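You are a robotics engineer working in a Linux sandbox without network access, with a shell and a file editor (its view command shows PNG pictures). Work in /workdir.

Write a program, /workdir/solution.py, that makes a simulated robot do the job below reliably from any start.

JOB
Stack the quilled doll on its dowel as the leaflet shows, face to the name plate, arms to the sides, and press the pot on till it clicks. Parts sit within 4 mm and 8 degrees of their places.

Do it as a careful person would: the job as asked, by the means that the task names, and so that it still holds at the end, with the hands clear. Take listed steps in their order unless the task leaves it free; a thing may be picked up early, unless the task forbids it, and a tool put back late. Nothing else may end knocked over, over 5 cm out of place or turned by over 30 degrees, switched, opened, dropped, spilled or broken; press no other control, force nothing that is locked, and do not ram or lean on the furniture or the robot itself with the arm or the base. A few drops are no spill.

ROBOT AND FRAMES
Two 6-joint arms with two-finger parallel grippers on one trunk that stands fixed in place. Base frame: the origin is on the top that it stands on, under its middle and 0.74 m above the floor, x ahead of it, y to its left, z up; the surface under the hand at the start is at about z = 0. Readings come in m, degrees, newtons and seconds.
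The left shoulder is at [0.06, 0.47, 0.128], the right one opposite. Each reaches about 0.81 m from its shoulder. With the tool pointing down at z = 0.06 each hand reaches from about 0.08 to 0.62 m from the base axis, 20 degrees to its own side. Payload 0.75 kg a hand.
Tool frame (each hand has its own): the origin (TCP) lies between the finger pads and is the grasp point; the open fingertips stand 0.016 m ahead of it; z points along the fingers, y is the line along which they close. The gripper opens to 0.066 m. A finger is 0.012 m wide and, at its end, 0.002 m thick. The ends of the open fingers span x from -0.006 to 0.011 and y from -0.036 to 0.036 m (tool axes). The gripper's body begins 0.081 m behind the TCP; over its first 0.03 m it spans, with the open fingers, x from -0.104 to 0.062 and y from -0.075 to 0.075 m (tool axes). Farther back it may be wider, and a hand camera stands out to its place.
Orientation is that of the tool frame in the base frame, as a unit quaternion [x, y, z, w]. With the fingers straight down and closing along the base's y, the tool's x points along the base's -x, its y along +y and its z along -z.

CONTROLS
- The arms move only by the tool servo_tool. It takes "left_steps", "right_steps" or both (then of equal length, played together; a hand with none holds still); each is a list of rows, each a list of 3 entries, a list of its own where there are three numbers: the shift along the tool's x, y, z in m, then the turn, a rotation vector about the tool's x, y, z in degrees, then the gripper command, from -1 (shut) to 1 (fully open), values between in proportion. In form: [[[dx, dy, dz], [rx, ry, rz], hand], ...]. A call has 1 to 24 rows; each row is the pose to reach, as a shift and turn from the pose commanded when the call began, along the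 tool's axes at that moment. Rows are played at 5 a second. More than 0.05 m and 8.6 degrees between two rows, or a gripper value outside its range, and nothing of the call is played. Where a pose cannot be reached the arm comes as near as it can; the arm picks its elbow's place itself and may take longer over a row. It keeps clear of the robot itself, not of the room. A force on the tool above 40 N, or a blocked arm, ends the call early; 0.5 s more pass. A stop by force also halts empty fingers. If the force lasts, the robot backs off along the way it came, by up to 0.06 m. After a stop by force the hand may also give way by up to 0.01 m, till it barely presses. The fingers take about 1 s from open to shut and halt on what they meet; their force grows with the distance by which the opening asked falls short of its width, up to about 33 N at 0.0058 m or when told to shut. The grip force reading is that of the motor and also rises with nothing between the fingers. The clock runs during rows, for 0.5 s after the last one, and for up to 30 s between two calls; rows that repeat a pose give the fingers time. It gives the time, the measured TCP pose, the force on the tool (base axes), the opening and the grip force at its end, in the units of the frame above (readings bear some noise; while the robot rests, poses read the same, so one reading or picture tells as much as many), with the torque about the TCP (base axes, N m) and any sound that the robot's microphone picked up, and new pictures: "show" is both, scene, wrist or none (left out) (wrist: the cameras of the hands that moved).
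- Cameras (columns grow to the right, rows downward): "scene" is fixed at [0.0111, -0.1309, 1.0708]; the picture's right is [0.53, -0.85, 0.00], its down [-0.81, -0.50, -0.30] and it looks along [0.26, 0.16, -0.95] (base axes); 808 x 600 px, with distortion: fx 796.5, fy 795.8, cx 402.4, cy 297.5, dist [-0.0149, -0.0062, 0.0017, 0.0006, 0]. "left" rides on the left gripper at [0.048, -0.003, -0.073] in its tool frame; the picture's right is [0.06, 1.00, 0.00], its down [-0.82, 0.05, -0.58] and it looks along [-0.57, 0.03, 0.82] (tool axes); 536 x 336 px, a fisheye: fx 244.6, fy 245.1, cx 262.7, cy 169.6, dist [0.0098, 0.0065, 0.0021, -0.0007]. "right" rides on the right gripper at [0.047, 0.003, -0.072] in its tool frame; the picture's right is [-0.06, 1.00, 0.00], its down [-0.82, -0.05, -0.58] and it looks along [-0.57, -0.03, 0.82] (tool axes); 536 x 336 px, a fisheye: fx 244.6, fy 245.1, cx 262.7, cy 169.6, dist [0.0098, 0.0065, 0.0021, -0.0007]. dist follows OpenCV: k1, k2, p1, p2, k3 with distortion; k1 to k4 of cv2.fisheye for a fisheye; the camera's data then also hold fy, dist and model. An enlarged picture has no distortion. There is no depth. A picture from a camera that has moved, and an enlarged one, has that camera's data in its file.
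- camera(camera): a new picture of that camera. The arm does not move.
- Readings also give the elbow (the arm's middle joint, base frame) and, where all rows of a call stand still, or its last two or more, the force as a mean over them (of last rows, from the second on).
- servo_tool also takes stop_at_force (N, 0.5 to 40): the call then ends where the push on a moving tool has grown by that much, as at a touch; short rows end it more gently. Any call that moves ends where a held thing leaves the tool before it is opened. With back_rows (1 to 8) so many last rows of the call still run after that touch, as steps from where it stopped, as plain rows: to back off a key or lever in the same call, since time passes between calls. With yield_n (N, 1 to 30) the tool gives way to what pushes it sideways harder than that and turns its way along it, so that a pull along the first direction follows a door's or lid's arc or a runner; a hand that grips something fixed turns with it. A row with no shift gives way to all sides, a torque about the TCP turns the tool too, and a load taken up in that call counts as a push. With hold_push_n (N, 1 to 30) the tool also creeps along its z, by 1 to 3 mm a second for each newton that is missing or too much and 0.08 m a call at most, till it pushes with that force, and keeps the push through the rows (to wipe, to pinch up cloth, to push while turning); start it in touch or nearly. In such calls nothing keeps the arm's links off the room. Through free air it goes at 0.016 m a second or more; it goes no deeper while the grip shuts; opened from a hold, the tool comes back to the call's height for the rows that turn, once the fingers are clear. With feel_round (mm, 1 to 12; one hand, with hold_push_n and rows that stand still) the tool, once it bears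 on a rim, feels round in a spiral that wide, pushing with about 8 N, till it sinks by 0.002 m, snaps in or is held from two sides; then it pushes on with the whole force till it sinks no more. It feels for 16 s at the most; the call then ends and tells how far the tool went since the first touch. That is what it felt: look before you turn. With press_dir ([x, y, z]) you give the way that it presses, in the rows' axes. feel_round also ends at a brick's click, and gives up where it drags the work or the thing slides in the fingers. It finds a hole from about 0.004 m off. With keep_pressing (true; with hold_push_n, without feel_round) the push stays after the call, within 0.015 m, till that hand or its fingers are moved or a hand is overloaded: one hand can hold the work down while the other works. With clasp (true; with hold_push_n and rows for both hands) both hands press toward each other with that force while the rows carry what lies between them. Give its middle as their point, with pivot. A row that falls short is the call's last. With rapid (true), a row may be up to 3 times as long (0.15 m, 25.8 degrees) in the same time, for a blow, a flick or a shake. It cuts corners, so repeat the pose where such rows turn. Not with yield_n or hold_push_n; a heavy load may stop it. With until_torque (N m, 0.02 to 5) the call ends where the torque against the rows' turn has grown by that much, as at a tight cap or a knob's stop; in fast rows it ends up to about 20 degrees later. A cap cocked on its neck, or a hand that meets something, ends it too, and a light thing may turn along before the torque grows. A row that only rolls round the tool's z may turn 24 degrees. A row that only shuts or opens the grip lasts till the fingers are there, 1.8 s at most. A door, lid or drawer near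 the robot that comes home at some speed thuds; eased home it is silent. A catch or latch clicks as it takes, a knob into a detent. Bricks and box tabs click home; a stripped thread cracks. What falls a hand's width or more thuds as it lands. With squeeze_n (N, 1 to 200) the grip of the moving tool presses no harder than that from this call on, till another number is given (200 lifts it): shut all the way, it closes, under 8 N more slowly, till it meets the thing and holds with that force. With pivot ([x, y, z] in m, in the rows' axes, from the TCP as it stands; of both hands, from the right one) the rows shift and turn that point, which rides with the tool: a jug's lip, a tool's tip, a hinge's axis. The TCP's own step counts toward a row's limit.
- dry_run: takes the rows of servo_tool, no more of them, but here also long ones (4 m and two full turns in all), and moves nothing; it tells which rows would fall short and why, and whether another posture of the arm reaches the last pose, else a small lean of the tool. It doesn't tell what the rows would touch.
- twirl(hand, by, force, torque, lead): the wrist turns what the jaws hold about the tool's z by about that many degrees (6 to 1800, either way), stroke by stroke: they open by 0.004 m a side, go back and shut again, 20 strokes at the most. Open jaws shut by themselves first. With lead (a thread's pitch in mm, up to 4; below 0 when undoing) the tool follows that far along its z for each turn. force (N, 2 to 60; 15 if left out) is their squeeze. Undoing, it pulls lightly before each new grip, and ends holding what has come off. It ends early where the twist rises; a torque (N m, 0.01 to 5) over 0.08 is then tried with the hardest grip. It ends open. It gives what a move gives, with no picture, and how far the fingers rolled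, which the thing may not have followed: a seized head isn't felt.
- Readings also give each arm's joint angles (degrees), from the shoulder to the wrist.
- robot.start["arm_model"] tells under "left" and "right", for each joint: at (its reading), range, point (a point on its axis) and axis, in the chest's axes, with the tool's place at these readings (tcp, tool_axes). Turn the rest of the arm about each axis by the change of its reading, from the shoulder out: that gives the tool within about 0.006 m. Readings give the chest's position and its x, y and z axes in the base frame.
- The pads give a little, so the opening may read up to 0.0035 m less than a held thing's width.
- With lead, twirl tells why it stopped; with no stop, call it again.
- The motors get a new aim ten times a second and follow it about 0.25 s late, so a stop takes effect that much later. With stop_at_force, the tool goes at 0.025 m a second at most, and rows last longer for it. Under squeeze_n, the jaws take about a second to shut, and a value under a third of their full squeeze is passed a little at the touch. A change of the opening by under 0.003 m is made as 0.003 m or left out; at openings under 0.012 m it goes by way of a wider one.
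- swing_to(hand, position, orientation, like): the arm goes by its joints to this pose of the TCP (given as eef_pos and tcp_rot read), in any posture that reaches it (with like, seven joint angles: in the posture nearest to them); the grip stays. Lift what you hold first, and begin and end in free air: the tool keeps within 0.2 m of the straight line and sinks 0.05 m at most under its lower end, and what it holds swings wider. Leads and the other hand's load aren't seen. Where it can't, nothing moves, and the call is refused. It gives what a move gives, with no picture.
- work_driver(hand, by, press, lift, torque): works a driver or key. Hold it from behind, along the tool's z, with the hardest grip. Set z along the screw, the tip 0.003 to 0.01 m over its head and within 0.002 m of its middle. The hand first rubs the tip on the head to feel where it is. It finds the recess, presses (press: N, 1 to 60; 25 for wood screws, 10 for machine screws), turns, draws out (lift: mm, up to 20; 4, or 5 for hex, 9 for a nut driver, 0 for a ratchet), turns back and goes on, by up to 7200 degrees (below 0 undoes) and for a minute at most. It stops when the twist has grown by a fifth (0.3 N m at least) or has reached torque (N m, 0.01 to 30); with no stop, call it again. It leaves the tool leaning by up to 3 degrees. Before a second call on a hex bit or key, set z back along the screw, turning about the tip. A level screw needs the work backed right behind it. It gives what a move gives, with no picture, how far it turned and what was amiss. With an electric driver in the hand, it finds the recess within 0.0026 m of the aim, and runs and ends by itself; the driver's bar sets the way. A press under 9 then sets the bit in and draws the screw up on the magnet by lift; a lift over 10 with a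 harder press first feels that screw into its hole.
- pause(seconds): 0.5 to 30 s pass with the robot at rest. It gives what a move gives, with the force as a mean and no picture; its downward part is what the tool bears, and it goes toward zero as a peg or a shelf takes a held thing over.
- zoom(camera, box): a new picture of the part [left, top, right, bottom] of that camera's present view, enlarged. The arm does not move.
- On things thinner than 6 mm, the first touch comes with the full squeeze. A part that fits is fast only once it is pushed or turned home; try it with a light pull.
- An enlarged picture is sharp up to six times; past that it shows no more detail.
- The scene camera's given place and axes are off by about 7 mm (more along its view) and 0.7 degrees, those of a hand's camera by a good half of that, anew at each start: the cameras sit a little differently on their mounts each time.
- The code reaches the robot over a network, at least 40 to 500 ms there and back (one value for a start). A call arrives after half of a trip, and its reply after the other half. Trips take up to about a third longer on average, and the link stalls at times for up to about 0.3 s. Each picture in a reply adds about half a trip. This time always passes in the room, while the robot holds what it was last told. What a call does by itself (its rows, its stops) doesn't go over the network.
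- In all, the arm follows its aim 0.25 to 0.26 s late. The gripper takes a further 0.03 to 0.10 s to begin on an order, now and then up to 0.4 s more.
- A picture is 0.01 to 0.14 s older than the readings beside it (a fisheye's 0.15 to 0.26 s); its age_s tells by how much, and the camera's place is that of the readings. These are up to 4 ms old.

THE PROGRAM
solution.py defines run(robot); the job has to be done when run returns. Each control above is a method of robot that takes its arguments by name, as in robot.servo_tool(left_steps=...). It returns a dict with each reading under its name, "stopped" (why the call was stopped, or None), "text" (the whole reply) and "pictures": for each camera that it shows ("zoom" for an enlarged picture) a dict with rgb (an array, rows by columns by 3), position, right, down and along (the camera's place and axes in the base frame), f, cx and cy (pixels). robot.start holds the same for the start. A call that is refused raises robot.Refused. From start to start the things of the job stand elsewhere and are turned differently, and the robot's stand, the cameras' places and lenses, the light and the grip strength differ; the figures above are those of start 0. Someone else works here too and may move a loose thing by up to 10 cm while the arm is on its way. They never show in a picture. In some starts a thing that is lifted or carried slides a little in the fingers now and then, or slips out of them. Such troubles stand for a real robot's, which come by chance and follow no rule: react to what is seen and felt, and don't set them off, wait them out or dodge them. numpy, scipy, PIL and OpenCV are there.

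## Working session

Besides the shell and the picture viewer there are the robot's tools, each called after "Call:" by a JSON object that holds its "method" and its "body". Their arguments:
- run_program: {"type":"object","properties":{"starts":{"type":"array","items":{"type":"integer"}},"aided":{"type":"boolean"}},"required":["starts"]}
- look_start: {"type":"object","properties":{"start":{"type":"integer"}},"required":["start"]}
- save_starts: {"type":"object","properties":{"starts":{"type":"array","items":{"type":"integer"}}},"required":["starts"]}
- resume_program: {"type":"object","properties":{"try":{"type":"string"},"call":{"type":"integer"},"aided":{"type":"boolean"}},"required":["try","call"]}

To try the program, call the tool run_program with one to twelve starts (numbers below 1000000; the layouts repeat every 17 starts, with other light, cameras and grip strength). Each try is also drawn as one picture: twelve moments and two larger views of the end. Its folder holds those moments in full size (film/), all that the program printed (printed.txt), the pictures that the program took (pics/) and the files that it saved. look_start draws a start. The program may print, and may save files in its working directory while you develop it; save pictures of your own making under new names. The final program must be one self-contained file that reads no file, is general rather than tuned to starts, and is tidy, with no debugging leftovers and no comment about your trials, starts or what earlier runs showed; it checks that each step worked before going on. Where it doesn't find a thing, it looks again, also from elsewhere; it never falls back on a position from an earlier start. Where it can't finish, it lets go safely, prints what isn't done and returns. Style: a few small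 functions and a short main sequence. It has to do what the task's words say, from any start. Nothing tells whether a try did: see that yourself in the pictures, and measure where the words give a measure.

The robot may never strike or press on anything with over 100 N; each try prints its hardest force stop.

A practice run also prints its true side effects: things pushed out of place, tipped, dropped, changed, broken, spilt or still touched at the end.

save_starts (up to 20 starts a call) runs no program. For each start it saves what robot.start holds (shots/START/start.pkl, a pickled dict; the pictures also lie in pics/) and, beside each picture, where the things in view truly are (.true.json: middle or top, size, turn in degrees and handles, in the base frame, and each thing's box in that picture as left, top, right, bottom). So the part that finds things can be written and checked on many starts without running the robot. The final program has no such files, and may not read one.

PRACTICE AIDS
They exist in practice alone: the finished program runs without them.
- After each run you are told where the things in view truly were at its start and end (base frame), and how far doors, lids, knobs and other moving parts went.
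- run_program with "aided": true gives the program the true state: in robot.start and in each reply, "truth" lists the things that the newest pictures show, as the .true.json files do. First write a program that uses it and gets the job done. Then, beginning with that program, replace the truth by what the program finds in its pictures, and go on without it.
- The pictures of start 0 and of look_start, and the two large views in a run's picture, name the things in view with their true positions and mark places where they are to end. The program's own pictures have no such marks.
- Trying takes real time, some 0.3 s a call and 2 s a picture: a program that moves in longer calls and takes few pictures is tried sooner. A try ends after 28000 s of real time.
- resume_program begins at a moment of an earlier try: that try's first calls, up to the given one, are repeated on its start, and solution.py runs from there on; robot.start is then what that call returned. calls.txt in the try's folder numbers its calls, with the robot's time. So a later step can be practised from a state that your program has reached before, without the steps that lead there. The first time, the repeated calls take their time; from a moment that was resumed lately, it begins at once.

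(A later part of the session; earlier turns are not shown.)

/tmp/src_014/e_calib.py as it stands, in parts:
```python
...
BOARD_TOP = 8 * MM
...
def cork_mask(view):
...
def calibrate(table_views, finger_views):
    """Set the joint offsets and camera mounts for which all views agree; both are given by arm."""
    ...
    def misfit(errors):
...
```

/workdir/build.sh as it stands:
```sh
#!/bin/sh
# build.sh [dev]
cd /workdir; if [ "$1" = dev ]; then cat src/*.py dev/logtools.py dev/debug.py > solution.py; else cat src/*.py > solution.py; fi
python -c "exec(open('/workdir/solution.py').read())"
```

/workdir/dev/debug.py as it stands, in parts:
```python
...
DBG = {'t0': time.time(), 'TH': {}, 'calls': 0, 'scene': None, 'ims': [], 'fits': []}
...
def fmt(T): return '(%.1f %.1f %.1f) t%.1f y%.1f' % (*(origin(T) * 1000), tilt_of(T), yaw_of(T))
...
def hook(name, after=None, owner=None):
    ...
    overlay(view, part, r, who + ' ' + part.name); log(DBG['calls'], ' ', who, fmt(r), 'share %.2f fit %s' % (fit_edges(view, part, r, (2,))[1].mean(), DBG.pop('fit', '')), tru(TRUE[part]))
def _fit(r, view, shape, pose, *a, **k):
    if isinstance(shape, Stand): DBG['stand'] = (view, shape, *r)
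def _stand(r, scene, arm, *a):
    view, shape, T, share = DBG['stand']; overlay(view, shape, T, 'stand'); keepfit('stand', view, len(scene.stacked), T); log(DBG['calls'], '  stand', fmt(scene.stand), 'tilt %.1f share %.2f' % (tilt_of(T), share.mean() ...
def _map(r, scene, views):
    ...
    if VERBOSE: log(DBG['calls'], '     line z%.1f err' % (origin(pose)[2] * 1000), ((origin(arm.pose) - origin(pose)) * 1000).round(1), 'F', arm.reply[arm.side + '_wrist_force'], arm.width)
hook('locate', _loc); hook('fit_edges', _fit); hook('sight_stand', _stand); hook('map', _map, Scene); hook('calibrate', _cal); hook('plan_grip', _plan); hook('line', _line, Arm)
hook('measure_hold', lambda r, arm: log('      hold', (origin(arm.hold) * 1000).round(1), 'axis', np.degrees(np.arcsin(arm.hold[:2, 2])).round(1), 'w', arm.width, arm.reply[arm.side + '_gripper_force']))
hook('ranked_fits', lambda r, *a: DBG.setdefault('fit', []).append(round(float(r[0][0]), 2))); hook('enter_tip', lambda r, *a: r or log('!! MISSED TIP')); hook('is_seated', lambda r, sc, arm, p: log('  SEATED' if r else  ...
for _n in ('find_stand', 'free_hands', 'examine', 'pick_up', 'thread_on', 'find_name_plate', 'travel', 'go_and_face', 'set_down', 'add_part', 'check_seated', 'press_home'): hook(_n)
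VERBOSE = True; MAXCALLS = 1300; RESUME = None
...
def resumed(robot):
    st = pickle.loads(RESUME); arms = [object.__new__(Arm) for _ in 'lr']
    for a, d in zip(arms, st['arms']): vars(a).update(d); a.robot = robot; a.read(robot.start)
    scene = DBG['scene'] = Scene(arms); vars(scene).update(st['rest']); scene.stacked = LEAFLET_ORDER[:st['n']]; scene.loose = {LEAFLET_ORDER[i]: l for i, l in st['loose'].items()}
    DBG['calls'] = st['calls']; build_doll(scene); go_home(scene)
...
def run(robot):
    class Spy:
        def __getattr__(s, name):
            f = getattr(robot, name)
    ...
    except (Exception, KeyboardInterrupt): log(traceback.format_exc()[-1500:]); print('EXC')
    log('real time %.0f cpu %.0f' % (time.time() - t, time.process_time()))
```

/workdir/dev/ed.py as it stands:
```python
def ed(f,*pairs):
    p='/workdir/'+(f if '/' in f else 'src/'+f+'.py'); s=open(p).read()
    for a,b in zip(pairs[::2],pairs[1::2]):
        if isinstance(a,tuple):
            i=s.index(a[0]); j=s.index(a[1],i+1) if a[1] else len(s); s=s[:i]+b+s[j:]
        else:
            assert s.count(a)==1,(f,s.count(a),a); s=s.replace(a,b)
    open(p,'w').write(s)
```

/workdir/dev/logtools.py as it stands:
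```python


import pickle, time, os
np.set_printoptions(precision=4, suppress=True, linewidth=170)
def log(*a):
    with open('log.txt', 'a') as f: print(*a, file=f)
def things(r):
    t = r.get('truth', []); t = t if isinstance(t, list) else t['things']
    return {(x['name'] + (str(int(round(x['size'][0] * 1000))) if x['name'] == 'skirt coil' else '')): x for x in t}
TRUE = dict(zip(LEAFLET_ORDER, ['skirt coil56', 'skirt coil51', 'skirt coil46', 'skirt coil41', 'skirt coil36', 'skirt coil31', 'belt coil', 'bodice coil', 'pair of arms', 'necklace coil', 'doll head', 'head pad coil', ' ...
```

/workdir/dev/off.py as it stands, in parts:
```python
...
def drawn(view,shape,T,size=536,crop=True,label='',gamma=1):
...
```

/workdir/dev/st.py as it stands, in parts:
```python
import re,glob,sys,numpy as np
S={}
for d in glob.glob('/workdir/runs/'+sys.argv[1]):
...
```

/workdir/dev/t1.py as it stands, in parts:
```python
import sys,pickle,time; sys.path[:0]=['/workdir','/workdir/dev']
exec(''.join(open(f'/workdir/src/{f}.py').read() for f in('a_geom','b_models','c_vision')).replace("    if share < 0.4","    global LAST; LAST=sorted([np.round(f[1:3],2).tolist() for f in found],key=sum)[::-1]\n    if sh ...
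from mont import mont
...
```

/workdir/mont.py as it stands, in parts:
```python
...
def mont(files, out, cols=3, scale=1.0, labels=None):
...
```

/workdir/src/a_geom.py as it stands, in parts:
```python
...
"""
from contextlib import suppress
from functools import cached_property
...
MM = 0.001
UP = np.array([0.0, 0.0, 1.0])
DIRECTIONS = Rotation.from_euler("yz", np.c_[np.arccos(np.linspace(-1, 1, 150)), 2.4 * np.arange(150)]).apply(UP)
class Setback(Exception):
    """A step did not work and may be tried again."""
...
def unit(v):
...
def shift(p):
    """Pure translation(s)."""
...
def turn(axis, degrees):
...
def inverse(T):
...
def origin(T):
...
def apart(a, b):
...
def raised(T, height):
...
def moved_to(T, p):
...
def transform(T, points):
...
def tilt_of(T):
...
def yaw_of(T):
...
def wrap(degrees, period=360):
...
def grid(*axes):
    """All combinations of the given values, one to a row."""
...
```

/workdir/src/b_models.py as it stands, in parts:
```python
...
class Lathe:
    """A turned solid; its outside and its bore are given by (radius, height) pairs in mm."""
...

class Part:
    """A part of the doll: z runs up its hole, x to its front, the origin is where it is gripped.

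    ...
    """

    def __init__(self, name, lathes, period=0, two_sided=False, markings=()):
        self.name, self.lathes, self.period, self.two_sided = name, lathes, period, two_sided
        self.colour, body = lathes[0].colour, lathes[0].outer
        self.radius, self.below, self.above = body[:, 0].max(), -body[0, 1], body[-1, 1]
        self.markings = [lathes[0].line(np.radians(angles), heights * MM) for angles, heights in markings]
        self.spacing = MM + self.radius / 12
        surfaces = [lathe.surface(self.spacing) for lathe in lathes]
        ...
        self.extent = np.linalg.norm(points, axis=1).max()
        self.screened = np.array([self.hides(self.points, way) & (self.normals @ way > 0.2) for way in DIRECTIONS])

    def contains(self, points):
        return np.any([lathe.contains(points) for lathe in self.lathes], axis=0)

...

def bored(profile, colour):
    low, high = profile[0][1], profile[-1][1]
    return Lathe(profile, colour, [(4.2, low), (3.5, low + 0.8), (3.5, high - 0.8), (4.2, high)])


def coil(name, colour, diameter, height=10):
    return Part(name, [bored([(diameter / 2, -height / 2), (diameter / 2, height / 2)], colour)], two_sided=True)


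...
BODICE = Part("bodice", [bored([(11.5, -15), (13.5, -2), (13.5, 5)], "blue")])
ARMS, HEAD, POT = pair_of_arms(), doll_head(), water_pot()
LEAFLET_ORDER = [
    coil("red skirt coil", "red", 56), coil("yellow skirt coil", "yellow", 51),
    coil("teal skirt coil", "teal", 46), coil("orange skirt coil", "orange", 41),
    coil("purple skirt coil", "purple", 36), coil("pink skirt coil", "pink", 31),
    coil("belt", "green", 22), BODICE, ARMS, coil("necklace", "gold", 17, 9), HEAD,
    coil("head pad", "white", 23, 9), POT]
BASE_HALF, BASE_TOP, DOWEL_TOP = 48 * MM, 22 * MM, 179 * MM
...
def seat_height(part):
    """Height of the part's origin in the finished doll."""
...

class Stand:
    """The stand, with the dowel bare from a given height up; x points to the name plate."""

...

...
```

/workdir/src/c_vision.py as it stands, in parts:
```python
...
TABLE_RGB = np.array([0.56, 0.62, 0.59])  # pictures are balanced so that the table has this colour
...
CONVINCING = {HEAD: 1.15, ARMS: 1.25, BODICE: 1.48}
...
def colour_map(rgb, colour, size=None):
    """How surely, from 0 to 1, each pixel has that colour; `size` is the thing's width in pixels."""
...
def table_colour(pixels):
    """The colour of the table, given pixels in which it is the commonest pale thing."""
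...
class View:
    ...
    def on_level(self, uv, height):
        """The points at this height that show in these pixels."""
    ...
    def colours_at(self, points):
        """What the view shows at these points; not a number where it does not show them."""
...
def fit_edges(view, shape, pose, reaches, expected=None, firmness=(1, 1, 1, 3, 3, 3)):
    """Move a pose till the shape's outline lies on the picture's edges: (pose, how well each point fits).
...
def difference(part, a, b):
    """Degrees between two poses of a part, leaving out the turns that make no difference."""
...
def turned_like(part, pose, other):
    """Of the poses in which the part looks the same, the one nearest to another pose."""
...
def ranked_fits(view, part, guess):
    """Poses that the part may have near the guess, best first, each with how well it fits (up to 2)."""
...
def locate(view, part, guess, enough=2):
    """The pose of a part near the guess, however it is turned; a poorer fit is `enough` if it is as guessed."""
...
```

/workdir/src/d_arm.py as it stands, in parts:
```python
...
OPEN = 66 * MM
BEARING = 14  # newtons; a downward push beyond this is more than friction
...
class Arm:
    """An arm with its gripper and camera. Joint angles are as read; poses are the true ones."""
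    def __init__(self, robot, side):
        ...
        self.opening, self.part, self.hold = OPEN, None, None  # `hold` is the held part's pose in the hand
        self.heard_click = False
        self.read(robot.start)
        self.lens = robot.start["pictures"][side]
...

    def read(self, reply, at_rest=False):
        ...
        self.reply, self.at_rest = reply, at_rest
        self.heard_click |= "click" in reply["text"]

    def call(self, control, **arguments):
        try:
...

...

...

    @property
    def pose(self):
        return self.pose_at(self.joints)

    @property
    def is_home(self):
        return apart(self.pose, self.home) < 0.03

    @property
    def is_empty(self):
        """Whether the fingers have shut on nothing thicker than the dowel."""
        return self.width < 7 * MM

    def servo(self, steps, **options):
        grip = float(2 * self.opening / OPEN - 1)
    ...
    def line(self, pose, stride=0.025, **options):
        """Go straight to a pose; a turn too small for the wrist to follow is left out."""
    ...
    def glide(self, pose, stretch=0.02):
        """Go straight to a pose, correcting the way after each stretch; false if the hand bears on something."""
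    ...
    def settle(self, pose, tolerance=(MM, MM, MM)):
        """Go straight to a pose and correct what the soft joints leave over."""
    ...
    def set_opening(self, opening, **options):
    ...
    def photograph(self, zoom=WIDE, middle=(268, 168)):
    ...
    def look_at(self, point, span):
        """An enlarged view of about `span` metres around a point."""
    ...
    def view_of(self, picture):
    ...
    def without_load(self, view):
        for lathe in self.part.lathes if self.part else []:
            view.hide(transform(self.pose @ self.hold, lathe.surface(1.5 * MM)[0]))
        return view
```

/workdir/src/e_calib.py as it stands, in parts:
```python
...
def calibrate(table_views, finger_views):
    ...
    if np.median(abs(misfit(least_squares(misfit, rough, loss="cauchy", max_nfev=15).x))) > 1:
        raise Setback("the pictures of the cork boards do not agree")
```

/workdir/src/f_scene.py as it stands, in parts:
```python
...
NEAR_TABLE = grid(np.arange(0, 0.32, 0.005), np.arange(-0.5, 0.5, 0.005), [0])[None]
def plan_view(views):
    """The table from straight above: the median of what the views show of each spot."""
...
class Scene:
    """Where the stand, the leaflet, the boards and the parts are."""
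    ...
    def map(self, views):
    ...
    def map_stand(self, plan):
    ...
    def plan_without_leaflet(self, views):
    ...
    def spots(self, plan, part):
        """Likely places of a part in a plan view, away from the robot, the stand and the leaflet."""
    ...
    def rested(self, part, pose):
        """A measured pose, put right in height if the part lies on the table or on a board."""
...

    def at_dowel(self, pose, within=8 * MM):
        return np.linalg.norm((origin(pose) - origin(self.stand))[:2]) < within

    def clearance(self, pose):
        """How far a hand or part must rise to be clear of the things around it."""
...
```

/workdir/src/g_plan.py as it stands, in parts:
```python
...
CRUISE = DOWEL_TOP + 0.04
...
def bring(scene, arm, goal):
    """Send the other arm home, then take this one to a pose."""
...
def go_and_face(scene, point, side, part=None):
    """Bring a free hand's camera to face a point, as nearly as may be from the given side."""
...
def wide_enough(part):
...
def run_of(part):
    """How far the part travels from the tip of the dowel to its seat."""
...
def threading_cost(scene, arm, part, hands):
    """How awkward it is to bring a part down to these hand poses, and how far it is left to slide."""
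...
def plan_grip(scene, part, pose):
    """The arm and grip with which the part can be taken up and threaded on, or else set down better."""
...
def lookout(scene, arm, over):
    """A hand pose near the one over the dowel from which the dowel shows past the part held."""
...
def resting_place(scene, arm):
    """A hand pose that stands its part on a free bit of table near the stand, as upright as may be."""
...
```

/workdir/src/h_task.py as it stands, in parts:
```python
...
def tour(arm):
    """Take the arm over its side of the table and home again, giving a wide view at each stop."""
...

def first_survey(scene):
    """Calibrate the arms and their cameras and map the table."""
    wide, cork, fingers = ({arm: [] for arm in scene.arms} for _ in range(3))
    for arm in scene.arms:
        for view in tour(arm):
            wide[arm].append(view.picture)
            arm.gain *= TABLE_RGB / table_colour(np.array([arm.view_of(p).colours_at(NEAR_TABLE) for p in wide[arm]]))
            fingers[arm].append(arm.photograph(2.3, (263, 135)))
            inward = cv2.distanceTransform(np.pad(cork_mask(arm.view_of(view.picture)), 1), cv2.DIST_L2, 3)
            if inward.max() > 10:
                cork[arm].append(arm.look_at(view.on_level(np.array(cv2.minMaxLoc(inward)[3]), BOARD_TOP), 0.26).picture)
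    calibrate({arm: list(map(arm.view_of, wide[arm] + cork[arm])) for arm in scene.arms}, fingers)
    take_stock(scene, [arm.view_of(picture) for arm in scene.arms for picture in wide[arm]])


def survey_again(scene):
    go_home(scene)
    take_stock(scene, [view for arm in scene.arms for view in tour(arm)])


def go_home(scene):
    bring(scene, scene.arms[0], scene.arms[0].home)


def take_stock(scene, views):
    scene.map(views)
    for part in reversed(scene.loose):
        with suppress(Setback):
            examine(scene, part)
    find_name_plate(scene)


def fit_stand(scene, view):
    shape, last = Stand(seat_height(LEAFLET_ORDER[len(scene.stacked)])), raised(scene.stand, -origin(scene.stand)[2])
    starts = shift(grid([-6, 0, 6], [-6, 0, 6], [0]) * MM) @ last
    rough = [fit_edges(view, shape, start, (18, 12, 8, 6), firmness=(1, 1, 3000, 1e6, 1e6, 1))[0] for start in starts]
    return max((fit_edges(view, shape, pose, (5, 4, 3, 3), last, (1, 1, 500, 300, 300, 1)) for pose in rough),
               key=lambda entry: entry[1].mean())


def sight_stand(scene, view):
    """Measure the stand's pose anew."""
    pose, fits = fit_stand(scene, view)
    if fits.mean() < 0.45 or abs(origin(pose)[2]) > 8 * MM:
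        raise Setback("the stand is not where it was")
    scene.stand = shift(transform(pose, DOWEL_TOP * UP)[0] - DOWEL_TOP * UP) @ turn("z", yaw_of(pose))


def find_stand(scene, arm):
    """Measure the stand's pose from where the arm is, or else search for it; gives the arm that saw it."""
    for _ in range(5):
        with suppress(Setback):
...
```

View /workdir/v/a.png

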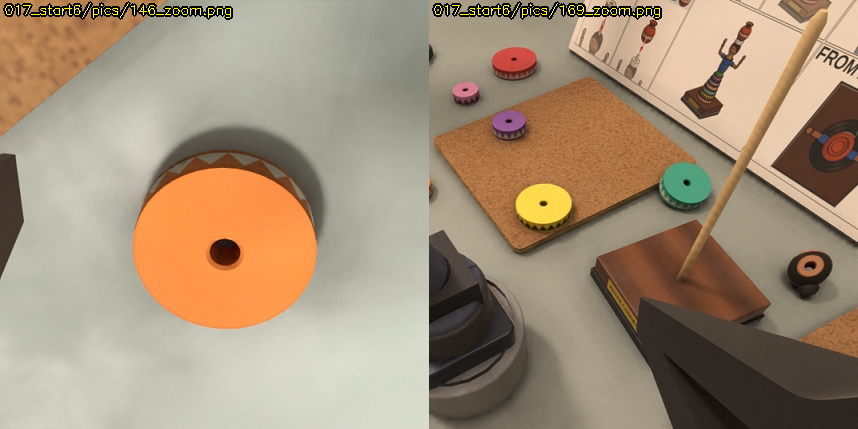

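```bash
cd /workdir && cp -r src /tmp/src_bak && cat > /tmp/e1.py <<'EOF'
exec(open('/workdir/dev/ed.py').read())
ed('h_task',
('def first_survey(scene):', None), '''def first_survey(scene):
    """Calibrate the arms and their cameras and map the table."""
    wide, cork, fingers = ({arm: [] for arm in scene.arms} for _ in range(3))
    for arm in scene.arms:
        arm.line(arm.home)
    for arm in scene.arms:
        for view in tour(arm):
            wide[arm].append(view.picture)
            table = np.array([arm.view_of(picture).colours_at(NEAR_TABLE) for picture in wide[arm]])
            arm.gain *= TABLE_RGB / table_colour(table)
            fingers[arm].append(arm.photograph(2.3, (263, 135)))
            inward = cv2.distanceTransform(np.pad(cork_mask(arm.view_of(view.picture)), 1), cv2.DIST_L2, 3)
            if inward.max() > 10:
                middle = view.on_level(np.array(cv2.minMaxLoc(inward)[3]), BOARD_TOP)
                cork[arm].append(arm.look_at(middle, 0.26).picture)
    calibrate({arm: list(map(arm.view_of, wide[arm] + cork[arm])) for arm in scene.arms}, fingers)
    take_stock(scene, [arm.view_of(picture) for arm in scene.arms for picture in wide[arm]])


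def go_home(scene):
    bring(scene, scene.arms[0], scene.arms[0].home)


def take_stock(scene, views):
    scene.map(views)
    for part in reversed(scene.loose):
        with suppress(Setback):
            examine(scene, part)
    find_name_plate(scene)


def sight_stand(scene, view):
    """Measure the stand's pose anew."""
    shape = Stand(seat_height(LEAFLET_ORDER[len(scene.stacked)]))
    last = raised(scene.stand, -origin(scene.stand)[2])
    steps = np.arange(-12, 13, 6) * MM
    rough = [fit_edges(view, shape, start, (18, 12, 8, 6), firmness=(1, 1, 3000, 1e6, 1e6, 1))[0]
             for start in shift(grid(steps, steps, [0])) @ last]
    pose, fits = max((fit_edges(view, shape, pose, (5, 4, 3, 3), last, (1, 1, 500, 300, 300, 1)) for pose in rough),
                     key=lambda entry: entry[1].mean())
    if fits.mean() < 0.6 or abs(origin(pose)[2]) > 8 * MM:
        raise Setback("the stand is not where it was")
    scene.stand = shift(transform(pose, DOWEL_TOP * UP)[0] - DOWEL_TOP * UP) @ turn("z", yaw_of(pose))


def find_stand(scene, arm):
    """Measure the stand's pose from where the arm is, or else search for it; gives the arm that saw it."""
    for _ in range(6):
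        with suppress(Setback):
            sight_stand(scene, arm.without_load(arm.look_at(origin(scene.stand) + 0.06 * UP, 0.24)))
            return arm
        arm = go_and_face(scene, origin(scene.stand), next(scene.sides))
        scene.map_stand(plan_view([arm.photograph()]))
    raise Setback("the stand cannot be found")


def find_name_plate(scene):
    """Look at the stand's sides in turn and take the one with the plate as its front; gives the arm that saw it."""
    plate = grid([BASE_HALF + MM], np.linspace(-0.02, 0.02, 30), np.linspace(0.011, 0.019, 6))
    for _ in range(10):
        expected = scene.stand
        arm = go_and_face(scene, transform(expected, plate).mean(0), unit(expected[:3, 0] + 0.7 * UP))
        arm = find_stand(scene, arm)
        points = transform(scene.stand, plate)
        view = arm.look_at(points.mean(0), 0.15)
        strips = points + np.linspace(-4 * MM, 4 * MM, 17)[:, None, None] * scene.stand[:3, 0]
        if colour_map(np.nan_to_num(view.colours_at(strips)), "brass").mean(1).max() > 0.4:
            return arm
        if apart(expected, scene.stand) < 0.02:
            scene.stand = scene.stand @ turn("z", 90)
    raise Setback("the name plate cannot be found")


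def sight_part(scene, arm, part, guess, margin, enough=2):
    """Measure the pose of a part that is at rest, from where the arm is."""
    view = arm.look_at(origin(guess), 2 * (part.extent + margin))
    pose = locate(view, part, guess, enough)
    if part is ARMS and BODICE in scene.loose and ranked_fits(view, BODICE, pose)[0][0] > CONVINCING[BODICE]:
        raise Setback("this is the bodice, not the pair of arms")
    if tilt_of(pose) < 4:
        pose = moved_to(turn("z", yaw_of(pose)), origin(pose))
    scene.loose[part] = [scene.rested(part, pose)]
    return pose


def examine(scene, part):
    """Look closely at and around the places where the part may be, from two sides if need be."""
    for guess in scene.loose[part] * 2:
        arm = go_and_face(scene, origin(guess), next(scene.sides), part)
        with suppress(Setback):
            return sight_part(scene, arm, part, guess, 0.025)
        for spot in scene.spots(scene.plan_without_leaflet([arm.photograph()]), part):
            with suppress(Setback):
                return sight_part(scene, arm, part, spot, 0.025)
    raise Setback(f"the {part.name} cannot be found")


def find_part(scene, part):
    """Look for a part where it was last seen, and then all over the table."""
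    try:
        examine(scene, part)
    except Setback:
        go_home(scene)
        take_stock(scene, [view for arm in scene.arms for view in tour(arm)])
        examine(scene, part)


# ---------------------------------------------------------------- handling parts

SQUEEZE, FULL_SQUEEZE, FIRM_PUSH = 16, 200, 32  # newtons


def measure_hold(arm):
    """See how the part sits in the fingers."""
    arm.check_grip()
    view = arm.look_at(origin(arm.load), 2 * arm.part.extent + 0.025)
    hand = view.pose @ inverse(arm.mount)
    arm.hold = inverse(hand) @ locate(view, arm.part, hand @ arm.hold, enough=0.9)


def approach(scene, part):
    """Bring a hand over the part: gives the arm, the part's pose as seen from there, and the grip."""
    for _ in range(3):
        planned = scene.loose[part][0]
        arm, grip = plan_grip(scene, part, planned)
        bring(scene, arm, raised(planned @ grip, scene.clearance(planned)))
        seen = sight_part(scene, arm, part, planned, 0.018, enough=1.1)
        if apart(planned, scene.loose[part][0]) < 5 * MM and difference(part, planned, seen) < 6:
            return arm, seen, moved_to(planned, origin(seen)) @ grip
    raise Setback(f"the {part.name} does not lie still")


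def take_hold(scene, part):
    """Grip a part; one that is on the dowel already also tells where the dowel is."""
    arm, pose, hand = approach(scene, part)
    if scene.is_threaded(part, pose, 9 * MM):
        scene.stand = shift((origin(pose) - origin(scene.stand)) * [1, 1, 0]) @ scene.stand
    arm.set_opening(wide_enough(part))
    arm.settle(raised(hand, part.above + 7 * MM), (1.5 * MM, 1.5 * MM, 3 * MM))
    arm.settle(hand, (1.5 * MM, 1.5 * MM, MM))
    arm.part, arm.hold = part, inverse(arm.pose) @ pose
    arm.set_opening(0, squeeze_n=SQUEEZE)
    arm.check_grip()
    return arm


def rise(scene, arm):
    stretch = 0.02 if arm.part and scene.at_dowel(arm.pose, 0.03) else 0.06
    arm.glide(raised(arm.pose, scene.clearance(arm.pose)), stretch)


def let_go(scene, arm):
    """Open the fingers a little, draw them back and lift the hand clear."""
    scene.loose[arm.part], arm.part = [arm.load], None
    arm.set_opening(arm.width + 9 * MM)
    arm.line(arm.pose @ shift(-0.025 * UP), 0.01)
    rise(scene, arm)
    arm.opening = OPEN


def over_seat(scene, arm, height):
    """The nearest hand pose that holds the part in line with the dowel, this high over its seat."""
    return raised(turned_like(arm.part, scene.seat(arm.part), arm.load), height) @ inverse(arm.hold)


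def carry_to_dowel(scene, arm):
    """Take the part to where the dowel shows past it; true if the dowel is seen where it was."""
    part = arm.part
    hands = scene.seat(part) @ turn("z", np.arange(0, 360, part.period or 10)) @ inverse(arm.hold)
    cost = threading_cost(scene, arm, part, hands)[0]
    if cost.min() == np.inf:
        raise Setback(f"the {part.name} needs another grip")
    bring(scene, arm, lookout(scene, arm, raised(hands[cost.argmin()], run_of(part) + 18 * MM)))
    with suppress(Setback):
        sight_stand(scene, arm.without_load(arm.look_at(origin(scene.stand) + 0.12 * UP, 0.16)))
        return True
    find_stand(scene, arm)
    return False


def has_slipped(arm):
    """Measure the hold anew; true if it has changed so much that the way must be planned again."""
    before = arm.hold
    measure_hold(arm)
    return difference(arm.part, before, arm.hold) > 12 or apart(before, arm.hold) > 7 * MM


def enter_tip(scene, arm):
    """Lower the part onto the tip of the dowel."""
    tip = run_of(arm.part)
    if has_slipped(arm):
        return
    arm.settle(over_seat(scene, arm, tip + 14 * MM), (2 * MM, 2 * MM, 5 * MM))
    if has_slipped(arm):
        return
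    arm.line(over_seat(scene, arm, tip + 7 * MM))
    arm.settle(over_seat(scene, arm, tip + 3 * MM), (1.1 * MM, 1.1 * MM, 4 * MM))
    arm.glide(over_seat(scene, arm, tip - 10 * MM), 5 * MM)
    measure_hold(arm)


def guide_down(scene, arm):
    """Take the part down the dowel as far as the hand can follow, turning it to the front."""
    slide = threading_cost(scene, arm, arm.part, over_seat(scene, arm, 0)[None])[1][0]
    arm.glide(over_seat(scene, arm, min(slide + MM, run_of(arm.part) - 12 * MM)))


def press_home(scene, arm):
    """Push the pot straight down till it has clicked and bears on its seat."""
    arm.set_opening(0, squeeze_n=FULL_SQUEEZE)
    start = arm.pose
    for _ in range(20):
        if arm.push > (BEARING if scene.pot_is_fast else FIRM_PUSH):
            break
        arm.line(raised(start, (origin(arm.pose) - origin(start))[2] - 1.2 * MM))
    if not scene.pot_is_fast:
        raise Setback("the pot has not clicked")


def thread_on(scene, arm):
    """Bring the part held onto the dowel, turned about the right way."""
    for _ in range(6):
        if scene.is_threaded(arm.part, arm.load) and difference(arm.part, scene.seat(arm.part), arm.load) < 30:
            return
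        rise(scene, arm)
        measure_hold(arm)
        if carry_to_dowel(scene, arm):
            enter_tip(scene, arm)
    raise Setback(f"the {arm.part.name} does not go on the dowel")


def set_down(scene, arm):
    rise(scene, arm)
    with suppress(Setback):
        measure_hold(arm)
    hand = resting_place(scene, arm)
    bring(scene, arm, raised(hand, 0.04))
    arm.glide(hand, 0.01)


def free_hands(scene):
    """After a setback: leave what the hands hold on the dowel or on the table, and lift them clear."""
    for arm in scene.arms:
        if arm.part and arm.is_empty:
            scene.loose[arm.part].append(shift(origin(arm.pose) * [1, 1, 0]))
            arm.part = None
            arm.set_opening(0.02)
        if arm.part:
            if not scene.is_threaded(arm.part, arm.load, 6 * MM):
                set_down(scene, arm)
            let_go(scene, arm)
        elif origin(arm.pose)[2] < CRUISE:
            rise(scene, arm)
        arm.opening = OPEN


def is_seated(scene, arm, part, within=5):
    """Look at the doll from where the arm is; true if the part is in its place, to within so many degrees."""
    seat = scene.seat(part)
    try:
        pose = locate(arm.look_at(origin(seat), 2 * part.extent + 0.04), part, seat, enough=1.1)
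    except Setback:
        return False
    height = (origin(pose) - origin(seat))[2]
    if height > -7 * MM:
        scene.loose[part] = [pose]
    return (scene.at_dowel(pose, 6 * MM) and abs(height) < 7 * MM and (part is not POT or scene.pot_is_fast)
            and difference(part, seat, pose) < (within if part.period else 12))


def is_done(scene, arm, part):
    """Whether the part is seated; the head, alike either way up from behind, is also checked from the front."""
    if not is_seated(scene, arm, part):
        return False
    if part is HEAD:
        arm = go_and_face(scene, origin(scene.seat(HEAD)), unit(scene.stand[:3, 0] + UP), HEAD)
        return is_seated(scene, arm, HEAD, within=12)
    return True


def add_part(scene, part):
    """Work on a part till it is seen in its place on the dowel."""
    for attempt in range(9):
        try:
            if attempt:
                free_hands(scene)
                onlooker = go_and_face(scene, origin(scene.seat(part)), next(scene.sides), part)
                if is_done(scene, find_stand(scene, onlooker), part):
                    return
            if attempt or not scene.loose[part]:
                find_part(scene, part)
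            arm = take_hold(scene, part)
            thread_on(scene, arm)
            (press_home if part is POT else guide_down)(scene, arm)
            let_go(scene, arm)
            if is_done(scene, arm, part):
                return
        except Setback as setback:
            print(f"Setback: {setback}.")
    raise Setback(f"the {part.name} could not be put in its place")


def build_doll(scene):
    for part in LEAFLET_ORDER[len(scene.stacked):]:
        add_part(scene, part)
        scene.stacked.append(part)
        del scene.loose[part]


def persist(step, scene):
    """Give a step three tries."""
    for _ in range(2):
        with suppress(Setback):
            return step(scene)
    step(scene)


def run(robot):
    scene = Scene([Arm(robot, "left"), Arm(robot, "right")])
    try:
        persist(first_survey, scene)
        build_doll(scene)
    except Setback as setback:
        missing = ", ".join(part.name for part in LEAFLET_ORDER[len(scene.stacked):])
        print(f"Stopping: {setback}. Not in place: {missing}.")
    if scene.leaflet is not None:
        for step in (free_hands, go_home):
            with suppress(Setback):
                persist(step, scene)
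''')
ed('d_arm',
'        self.heard_click = False\n','        self.clicks = 0  # times the pot was heard to go on, less the times it came off\n',
'''        self.heard_click |= "click" in reply["text"]
''','''        heard = reply["text"].partition("heard:")[2].partition("\\n")[0]
        self.clicks += heard.count("click") + heard.count("snap") - heard.count("pop")
''',
'''    @property
    def is_home(self):''','''    @property
    def load(self):
        """The pose of the part held."""
        return self.pose @ self.hold

    @property
    def is_home(self):''',
'''    def servo(self, steps''','''    def check_grip(self):
        if self.is_empty:
            raise Setback(f"the {self.part.name} is not in the fingers")

    def servo(self, steps''',
'transform(self.pose @ self.hold, lathe','transform(self.load, lathe')
ed('f_scene','''    def at_dowel(self, pose, within=8 * MM):
        return np.linalg.norm((origin(pose) - origin(self.stand))[:2]) < within
''','''    @property
    def pot_is_fast(self):
        return sum(arm.clicks for arm in self.arms) > 0

    def at_dowel(self, pose, within):
        return np.linalg.norm((origin(pose) - origin(self.stand))[:2]) < within

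    def is_threaded(self, part, pose, within=3 * MM):
        """Whether the dowel is in the part's hole."""
        depth = run_of(part) - (origin(pose) - origin(self.seat(part)))[2]
        return (part is POT and self.pot_is_fast
                or self.at_dowel(pose, within) and depth > 3 * MM and abs(wrap(tilt_of(pose), 180)) < 10)
''')
ed('e_calib','''        raise Setback("the pictures of the cork''','''        misfit(np.zeros(30))
        raise Setback("the pictures of the cork''')
EOF
python /tmp/e1.py && ./build.sh dev && grep -n "thread\|stand z\|origin(pose)\[2\] < seat" src/f_scene.py | head
```

```text
124:    def is_threaded(self, part, pose, within=3 * MM):
```

```bash
cd /workdir && cat > /tmp/e2.py <<'EOF'
exec(open('/workdir/dev/ed.py').read())
ed('h_task',('def sight_stand(','def find_stand'),'''def fit_stand(scene, view):
    shape = Stand(seat_height(LEAFLET_ORDER[len(scene.stacked)]))
    last = raised(scene.stand, -origin(scene.stand)[2])
    steps = np.arange(-12, 13, 6) * MM
    rough = [fit_edges(view, shape, start, (18, 12, 8, 6), firmness=(1, 1, 3000, 1e6, 1e6, 1))[0]
             for start in shift(grid(steps, steps, [0])) @ last]
    return max((fit_edges(view, shape, pose, (5, 4, 3, 3), last, (1, 1, 500, 300, 300, 1)) for pose in rough),
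               key=lambda entry: entry[1].mean())


def sight_stand(scene, view):
    """Measure the stand's pose anew, making most sure of the dowel's tip."""
    pose, fits = fit_stand(scene, view)
    if fits.mean() < 0.6 or abs(origin(pose)[2]) > 8 * MM:
        raise Setback("the stand is not where it was")
    scene.stand = shift(transform(pose, DOWEL_TOP * UP)[0] - DOWEL_TOP * UP) @ turn("z", yaw_of(pose))


''')
ed('d_arm','        self.clicks = 0  # times the pot was heard to go on, less the times it came off\n','        self.pot_sound = 0, ""  # when the pot was last heard in this hand, and what it was\n',
('        heard = reply["text"]','    def call('),'''        for sound in re.findall("click|snap|pop", reply["text"].partition("heard:")[2]) * (self.part is POT):
            self.pot_sound = reply["time_s"], sound

''')
ed('f_scene','sum(arm.clicks for arm in self.arms) > 0','max(arm.pot_sound for arm in self.arms)[1] in ("click", "snap")')
ed('a_geom','from contextlib','import re\nfrom contextlib')
ed('dev/debug.py',('def _fit(r,','def _stand'),'''def _fit(r, scene, view): DBG['stand'] = (view, Stand(seat_height(LEAFLET_ORDER[len(scene.stacked)])), *r); DBG['fit'] = [round(float(r[1].mean()), 2), fmt(r[0])]
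''',"hook('fit_edges', _fit)","hook('fit_stand', _fit)","view, shape, T, share = DBG['stand'];","view, shape, T, share = DBG['stand']; DBG.pop('fit');",
"hook('enter_tip', lambda r, *a: r or log('!! MISSED TIP'))","hook('enter_tip', lambda r, sc, arm: sc.is_threaded(arm.part, arm.load) or log('!! MISSED TIP', fmt(inverse(sc.stand) @ arm.load)))",
"'pick_up', 'thread_on'","'take_hold', 'find_part', 'guide_down', 'let_go', 'thread_on'",
"vars(a).update(d); a.robot","a.pot_sound = 0, ''; vars(a).update(d); a.robot",
"log('real time %.0f cpu %.0f' % (time.time() - t, time.process_time()))","import resource; log('real time %.0f cpu %.0f mem %d' % (time.time() - t, time.process_time(), resource.getrusage(0).ru_maxrss / 1000))")
EOF
python /tmp/e2.py && ./build.sh dev && cat > dev/t17.py <<'EOF'
# stand fit share by stage
exec(open('/workdir/dev/off.py').read())
rng=np.random.default_rng(1); ims=[]; S={}; t=time.time(); N=0
class Sc: pass
for i,(n,v,a) in enumerate(fits(sys.argv[1],'stand',lambda c,a:a[0]>=int(sys.argv[2]))):
    sc=Sc(); sc.stacked=LEAFLET_ORDER[:a[0]]; sc.stand=shift(origin(a[1])*[1,1,0]+rng.normal(size=3)*[2,2,0]*MM)@turn('z',yaw_of(a[1])+rng.normal()*1)
    T,f=fit_stand(sc,v); S.setdefault(a[0],[]).append(f.mean()); N+=1
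    if f.mean()<0.66: ims.append(drawn(v,Stand(seat_height(LEAFLET_ORDER[a[0]])),T,270,label=n+' %.2f z%.0f'%(f.mean(),T[2,3]*1000)))
for k in sorted(S): print(k,len(S[k]),np.percentile(S[k],[0,10,25,50]).round(2))
print(len(ims),(time.time()-t)/N)
if ims: mont(ims[::len(ims)//15+1][:15],'/workdir/v/a.png',5,1)
EOF
python dev/t17.py '017_*' 9
```

```text
9 8 [0.8  0.81 0.82 0.88]
10 26 [0.28 0.72 0.79 0.83]
11 10 [0.48 0.73 0.78 0.79]
12 85 [0.41 0.62 0.69 0.75]
16 0.49016705779142156
```

View /workdir/v/a.png

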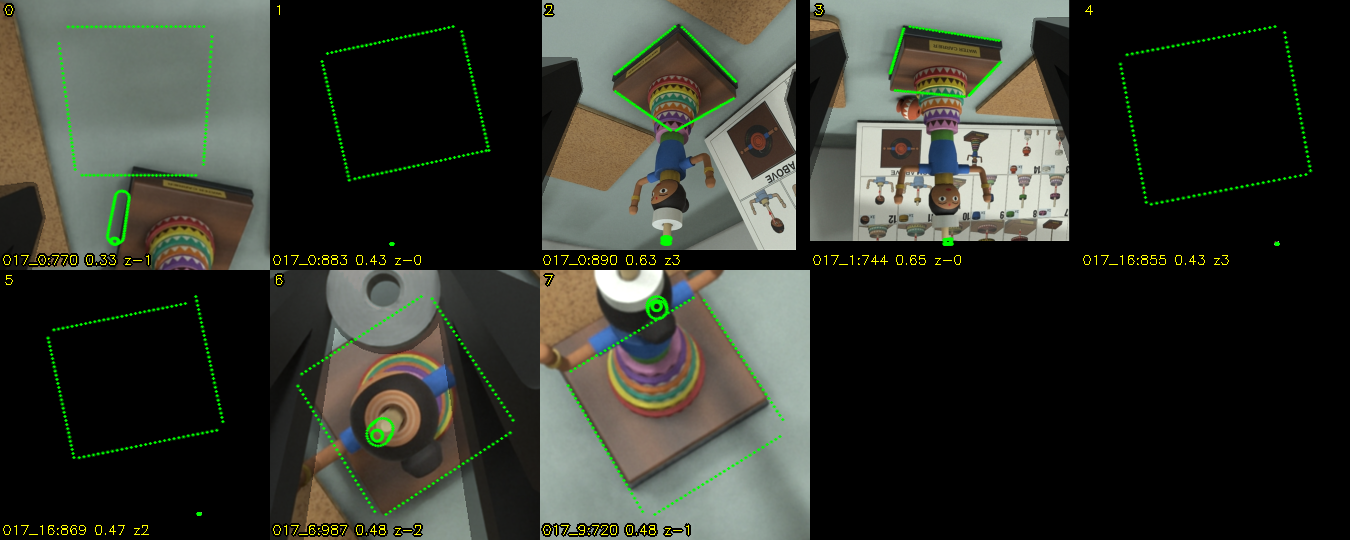

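```bash
cd /workdir && cat > /tmp/e3.py <<'EOF'
exec(open('/workdir/dev/ed.py').read())
ed('b_models',
'class Part:\n','''class Solid:
    """Lathes joined together, with further edges given as points and tangents."""

    def __init__(self, lathes, edges, depth):
        self.lathes, self.edges = lathes, edges
        self.probes = np.geomspace(0.3 * MM, depth, int(10 + 300 * depth))

    def contains(self, points):
        return np.any([lathe.contains(points) for lathe in self.lathes], axis=0)

    def hides(self, points, toward_eye):
        rays = points + self.probes[:, None, None] * toward_eye
        return self.contains(rays.reshape(-1, 3)).reshape(len(rays), -1).any(0)

    def outline(self, eye):
        """Points and tangents of the edges that are seen from `eye`."""
        points, tangents = map(np.vstack, zip(*(lathe.outline(eye) for lathe in self.lathes), *self.edges))
        seen = ~self.hides(points, unit(eye - points))
        return points[seen], tangents[seen]


class Part(Solid):
''',
'''        self.name, self.lathes, self.period, self.two_sided = name, lathes, period, two_sided
''','''        super().__init__(lathes, [lathes[0].line(np.radians(angles), z * MM) for angles, z in markings], 0.04)
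        self.name, self.period, self.two_sided = name, period, two_sided
''',
'''        self.markings = [lathes[0].line(np.radians(angles), heights * MM) for angles, heights in markings]
''','',
('''> 0.2) for way in DIRECTIONS])
''','def bored'),'''> 0.2) for way in DIRECTIONS])


''',
('class Stand:',None),'''class StandOutline:
    """The edges of the stand and of the parts on it, as seen from one place; x points to the name plate."""

    def __init__(self, stacked, eye):
        top = DOWEL_TOP / MM
        lathes = [Lathe([(3, 120), (3, top - 3), (1.4, top)], "wood")]
        for part in stacked:
            lathes.append(bored(part.lathes[0].outer / MM, part.colour, shift(seat_height(part) * UP)))
        ledges, edges = [(BASE_HALF - 0.2 * MM, BASE_TOP - 0.8 * MM), (50 * MM, 7.5 * MM), (50 * MM, 0.5 * MM)], []
        for side in turn("z", [0, 90, 180, 270]):
            x, z = max(ledges, key=lambda ledge: (ledge[0] - eye @ side[:3, 0]) / (eye[2] - ledge[1]))
            points = transform(side, grid([x], np.linspace(-0.9 * x, 0.9 * x, 30), [z]))
            edges.append((points, np.tile(side[:3, 1], (len(points), 1))))
        self.edges = Solid(lathes, edges, 0.15).outline(eye)

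    def outline(self, _eye):
        return self.edges


''',
('def bored(','def coil'),'''def bored(profile, colour, frame=np.eye(4)):
    low, high = profile[0][1], profile[-1][1]
    return Lathe(profile, colour, [(4.2, low), (3.5, low + 0.8), (3.5, high - 0.8), (4.2, high)], frame)


''')
ed('h_task','''    shape = Stand(seat_height(LEAFLET_ORDER[len(scene.stacked)]))
    last = raised(scene.stand, -origin(scene.stand)[2])
''','''    last = raised(scene.stand, -origin(scene.stand)[2])
    shape = StandOutline(scene.stacked, origin(inverse(last) @ view.pose))
''')
ed('dev/debug.py','Stand(seat_height(LEAFLET_ORDER[len(scene.stacked)]))','StandOutline(scene.stacked, origin(inverse(r[0]) @ view.pose))')
EOF
python /tmp/e3.py && ./build.sh dev && cat > dev/t17.py <<'EOF'
# stand fit share by stage
exec(open('/workdir/dev/off.py').read())
rng=np.random.default_rng(1); ims=[]; S={}; t=time.time(); N=0
class Sc: pass
for i,(n,v,a) in enumerate(fits(sys.argv[1],'stand',lambda c,a:a[0]>=int(sys.argv[2]))):
    if a[0]==12 and i%3 and not n.endswith(('890','744','720')): continue
    R=[]
    for k in range(2):
        sc=Sc(); sc.stacked=LEAFLET_ORDER[:a[0]]; sc.stand=shift(origin(a[1])*[1,1,0]+rng.normal(size=3)*[3,3,0]*MM)@turn('z',yaw_of(a[1])+rng.normal()*1)
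        T,f=fit_stand(sc,v); R.append(transform(T,DOWEL_TOP*UP)[0]); N+=1
    d=np.linalg.norm((R[0]-R[1])[:2])/MM; old=np.linalg.norm((R[1]-transform(a[1],DOWEL_TOP*UP)[0])[:2])/MM
    S.setdefault(a[0],[]).append((f.mean(),d,old,T[2,3]/MM,tilt_of(T)))
    if f.mean()<0.68 or d>0.7: ims.append(drawn(v,StandOutline(sc.stacked,origin(inverse(T)@v.pose)),T,340,label=n+' %.2f z%.0f d%.1f'%(f.mean(),T[2,3]*1000,d)))
for k in sorted(S): s=np.array(S[k]); print(k,len(s),np.percentile(s[:,0],[0,10,50]).round(2),'rep',np.percentile(s[:,1],[50,90]).round(1),'old',np.percentile(s[:,2],[50,90]).round(1),'z',np.percentile(s[:,3],[10,50,90]).round(1),'tilt',np.percentile(s[:,4],[50,90]).round(1))
print(len(ims),(time.time()-t)/N)
if ims: mont(ims[::len(ims)//13+1][:12],'/workdir/v/a.png',4,1)
EOF
python dev/t17.py '017_*' 1
```

```text
1 7 [0.71 0.71 0.72] rep [0.  0.1] old [0.1 0.2] z [0.  1.5 2.3] tilt [0.2 0.4]
2 7 [0.65 0.66 0.67] rep [0. 0.] old [0.2 0.3] z [-0.1  1.9  2.3] tilt [0.2 0.4]
3 7 [0.63 0.63 0.65] rep [0. 0.] old [0.1 0.3] z [0.2 1.4 2.2] tilt [0.2 0.4]
4 11 [0.64 0.65 0.67] rep [0.  0.1] old [0.1 0.3] z [0.7 1.9 2.1] tilt [0.2 0.4]
5 9 [0.6  0.62 0.64] rep [0.  0.1] old [0.1 1.1] z [-0.4  1.4  2.6] tilt [0.1 0.8]
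6 7 [0.62 0.64 0.67] rep [0.1 0.3] old [0.3 0.4] z [-0.4  1.   2.2] tilt [0.4 0.5]
7 10 [0.62 0.62 0.68] rep [0. 1.] old [0.4 2.1] z [-1.   1.4  3.1] tilt [0.4 0.6]
8 16 [0.55 0.7  0.72] rep [0.  0.1] old [0.5 6.7] z [0.  1.5 2.6] tilt [0.3 0.7]
9 8 [0.65 0.67 0.7 ] rep [0.  0.1] old [0.3 0.8] z [-0.3  1.8  3.1] tilt [0.5 0.7]
10 26 [0.14 0.54 0.67] rep [0.  1.1] old [ 0.4 10.7] z [-0.7  1.2  3. ] tilt [0.4 0.7]
11 10 [0.59 0.61 0.64] rep [0.1 0.1] old [0.3 0.5] z [0.  1.6 3.5] tilt [0.4 0.7]
12 32 [0.26 0.61 0.66] rep [0.  0.4] old [2.1 2.7] z [-0.6  1.5  2.2] tilt [0.4 0.8]
88 0.6732114378611247
```

View /workdir/v/a.png

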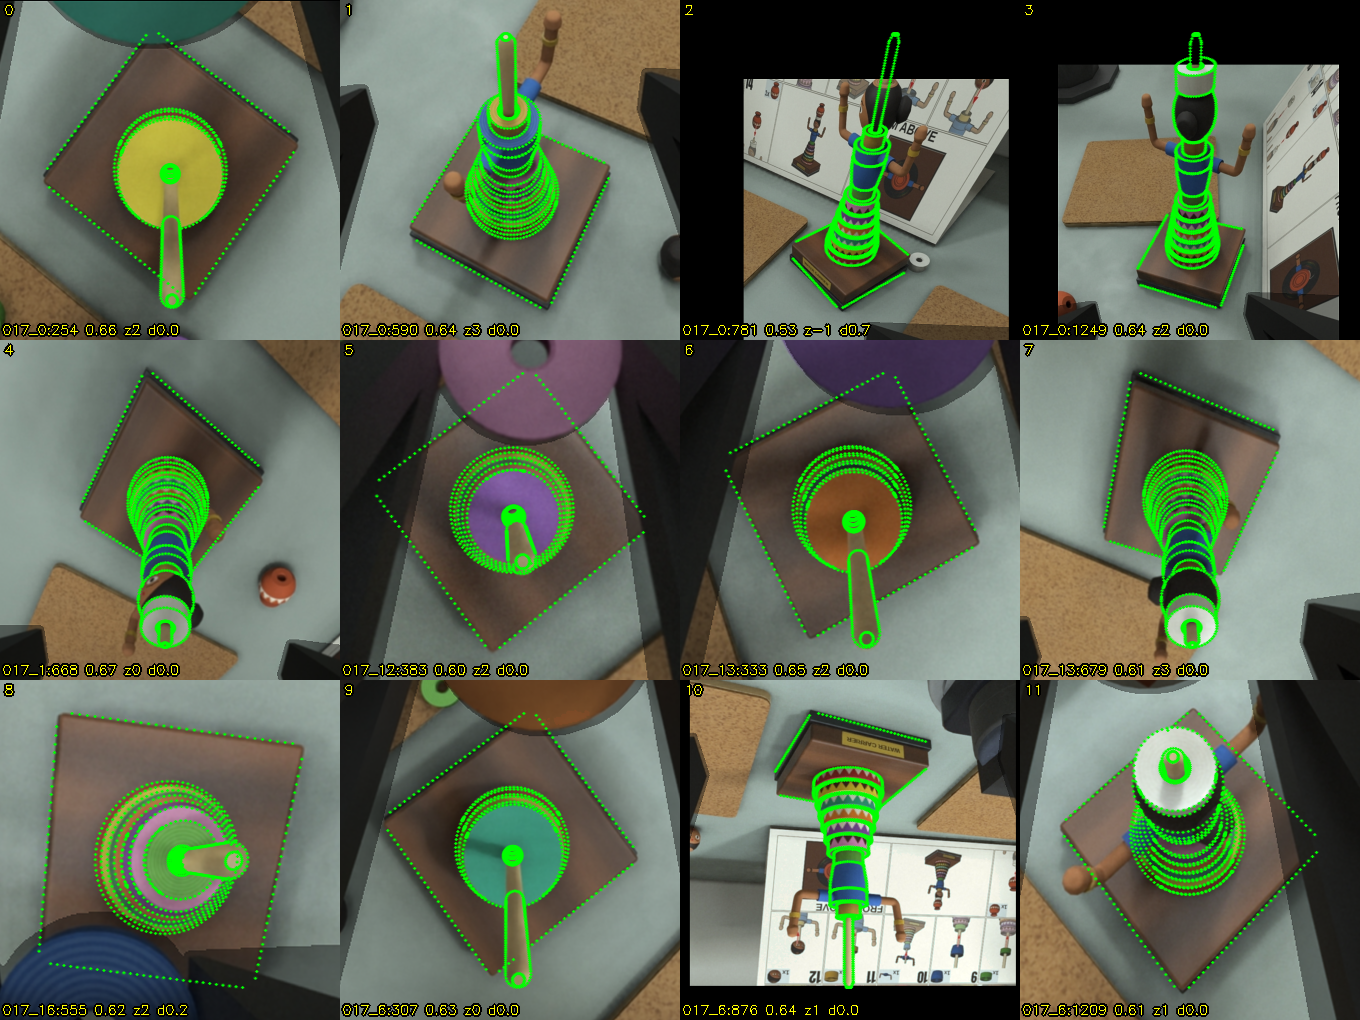

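```bash
cd /workdir && cat > /tmp/e4.py <<'EOF'
exec(open('/workdir/dev/ed.py').read())
ed('b_models','bored(part.lathes[0].outer / MM, part.colour, shift(','Lathe(part.lathes[0].outer / MM, part.colour, frame=shift(',
'def bored(profile, colour, frame=np.eye(4)):','def bored(profile, colour):','(4.2, high)], frame)','(4.2, high)])')
ed('dev/t17.py','    S.setdefault(a[0],[]).append((f.mean(),d,old,T[2,3]/MM,tilt_of(T)))','''    sc.stand=shift(unit(rng.normal(size=3)*[1,1,0])*rng.uniform(.025,.07))@sc.stand; T2,f2=fit_stand(sc,v); ok=abs(T2[2,3])<.008 and np.linalg.norm(transform(T2,DOWEL_TOP*UP)[0]-R[1])>.003
    S.setdefault(a[0],[]).append((f.mean(),d,old,T[2,3]/MM,tilt_of(T),f2.mean()*ok))''',"'tilt',np.percentile(s[:,4],[50,90]).round(1))","'false',np.sort(s[:,5])[-3:].round(2))",'f.mean()<0.68','f.mean()<0.62')
EOF
python /tmp/e4.py && ./build.sh dev && python dev/t17.py '017_*' 0
```

```text
0 20 [0.38 0.75 0.85] rep [ 0.  11.5] old [ 0.  12.2] z [0.6 2.3 3.3] false [0.46 0.47 0.49]
1 7 [0.85 0.87 0.9 ] rep [0. 0.] old [0.1 0.2] z [-0.   1.5  2.6] false [0.29 0.31 0.34]
2 7 [0.75 0.76 0.79] rep [0. 0.] old [0.1 0.2] z [-0.1  1.8  2.3] false [0.29 0.3  0.33]
3 7 [0.72 0.72 0.76] rep [0. 1.] old [0.1 0.2] z [0.2 1.3 2.2] false [0.29 0.31 0.32]
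4 11 [0.74 0.75 0.77] rep [0. 0.] old [0.1 0.4] z [0.7 1.9 2.1] false [0.31 0.32 0.44]
5 9 [0.69 0.7  0.75] rep [0.  0.3] old [0.1 0.9] z [0.8 1.3 2.6] false [0.29 0.32 0.35]
6 7 [0.69 0.71 0.72] rep [0.  0.2] old [0.3 0.4] z [0.1 1.3 2.7] false [0.34 0.36 0.36]
7 10 [0.64 0.68 0.75] rep [0.  0.1] old [0.3 2.1] z [-1.1  1.4  3.2] false [0.34 0.37 0.41]
8 16 [0.55 0.71 0.74] rep [0.1 0.2] old [0.6 6.7] z [-0.   1.4  2.7] false [0.31 0.33 0.43]
9 8 [0.67 0.68 0.7 ] rep [0. 0.] old [0.2 0.8] z [-0.3  1.8  3.2] false [0.32 0.32 0.34]
10 26 [0.18 0.49 0.67] rep [0.  2.8] old [ 0.5 11.3] z [-1.1  1.2  3. ] false [0.35 0.35 0.44]
11 10 [0.59 0.6  0.63] rep [0.  0.2] old [0.3 0.5] z [0.2 1.4 3.4] false [0.32 0.33 0.43]
12 30 [0.32 0.61 0.66] rep [0.  0.9] old [2.3 3.2] z [-0.3  1.4  2.7] false [0.39 0.41 0.42]
26 0.6776784417175111
```

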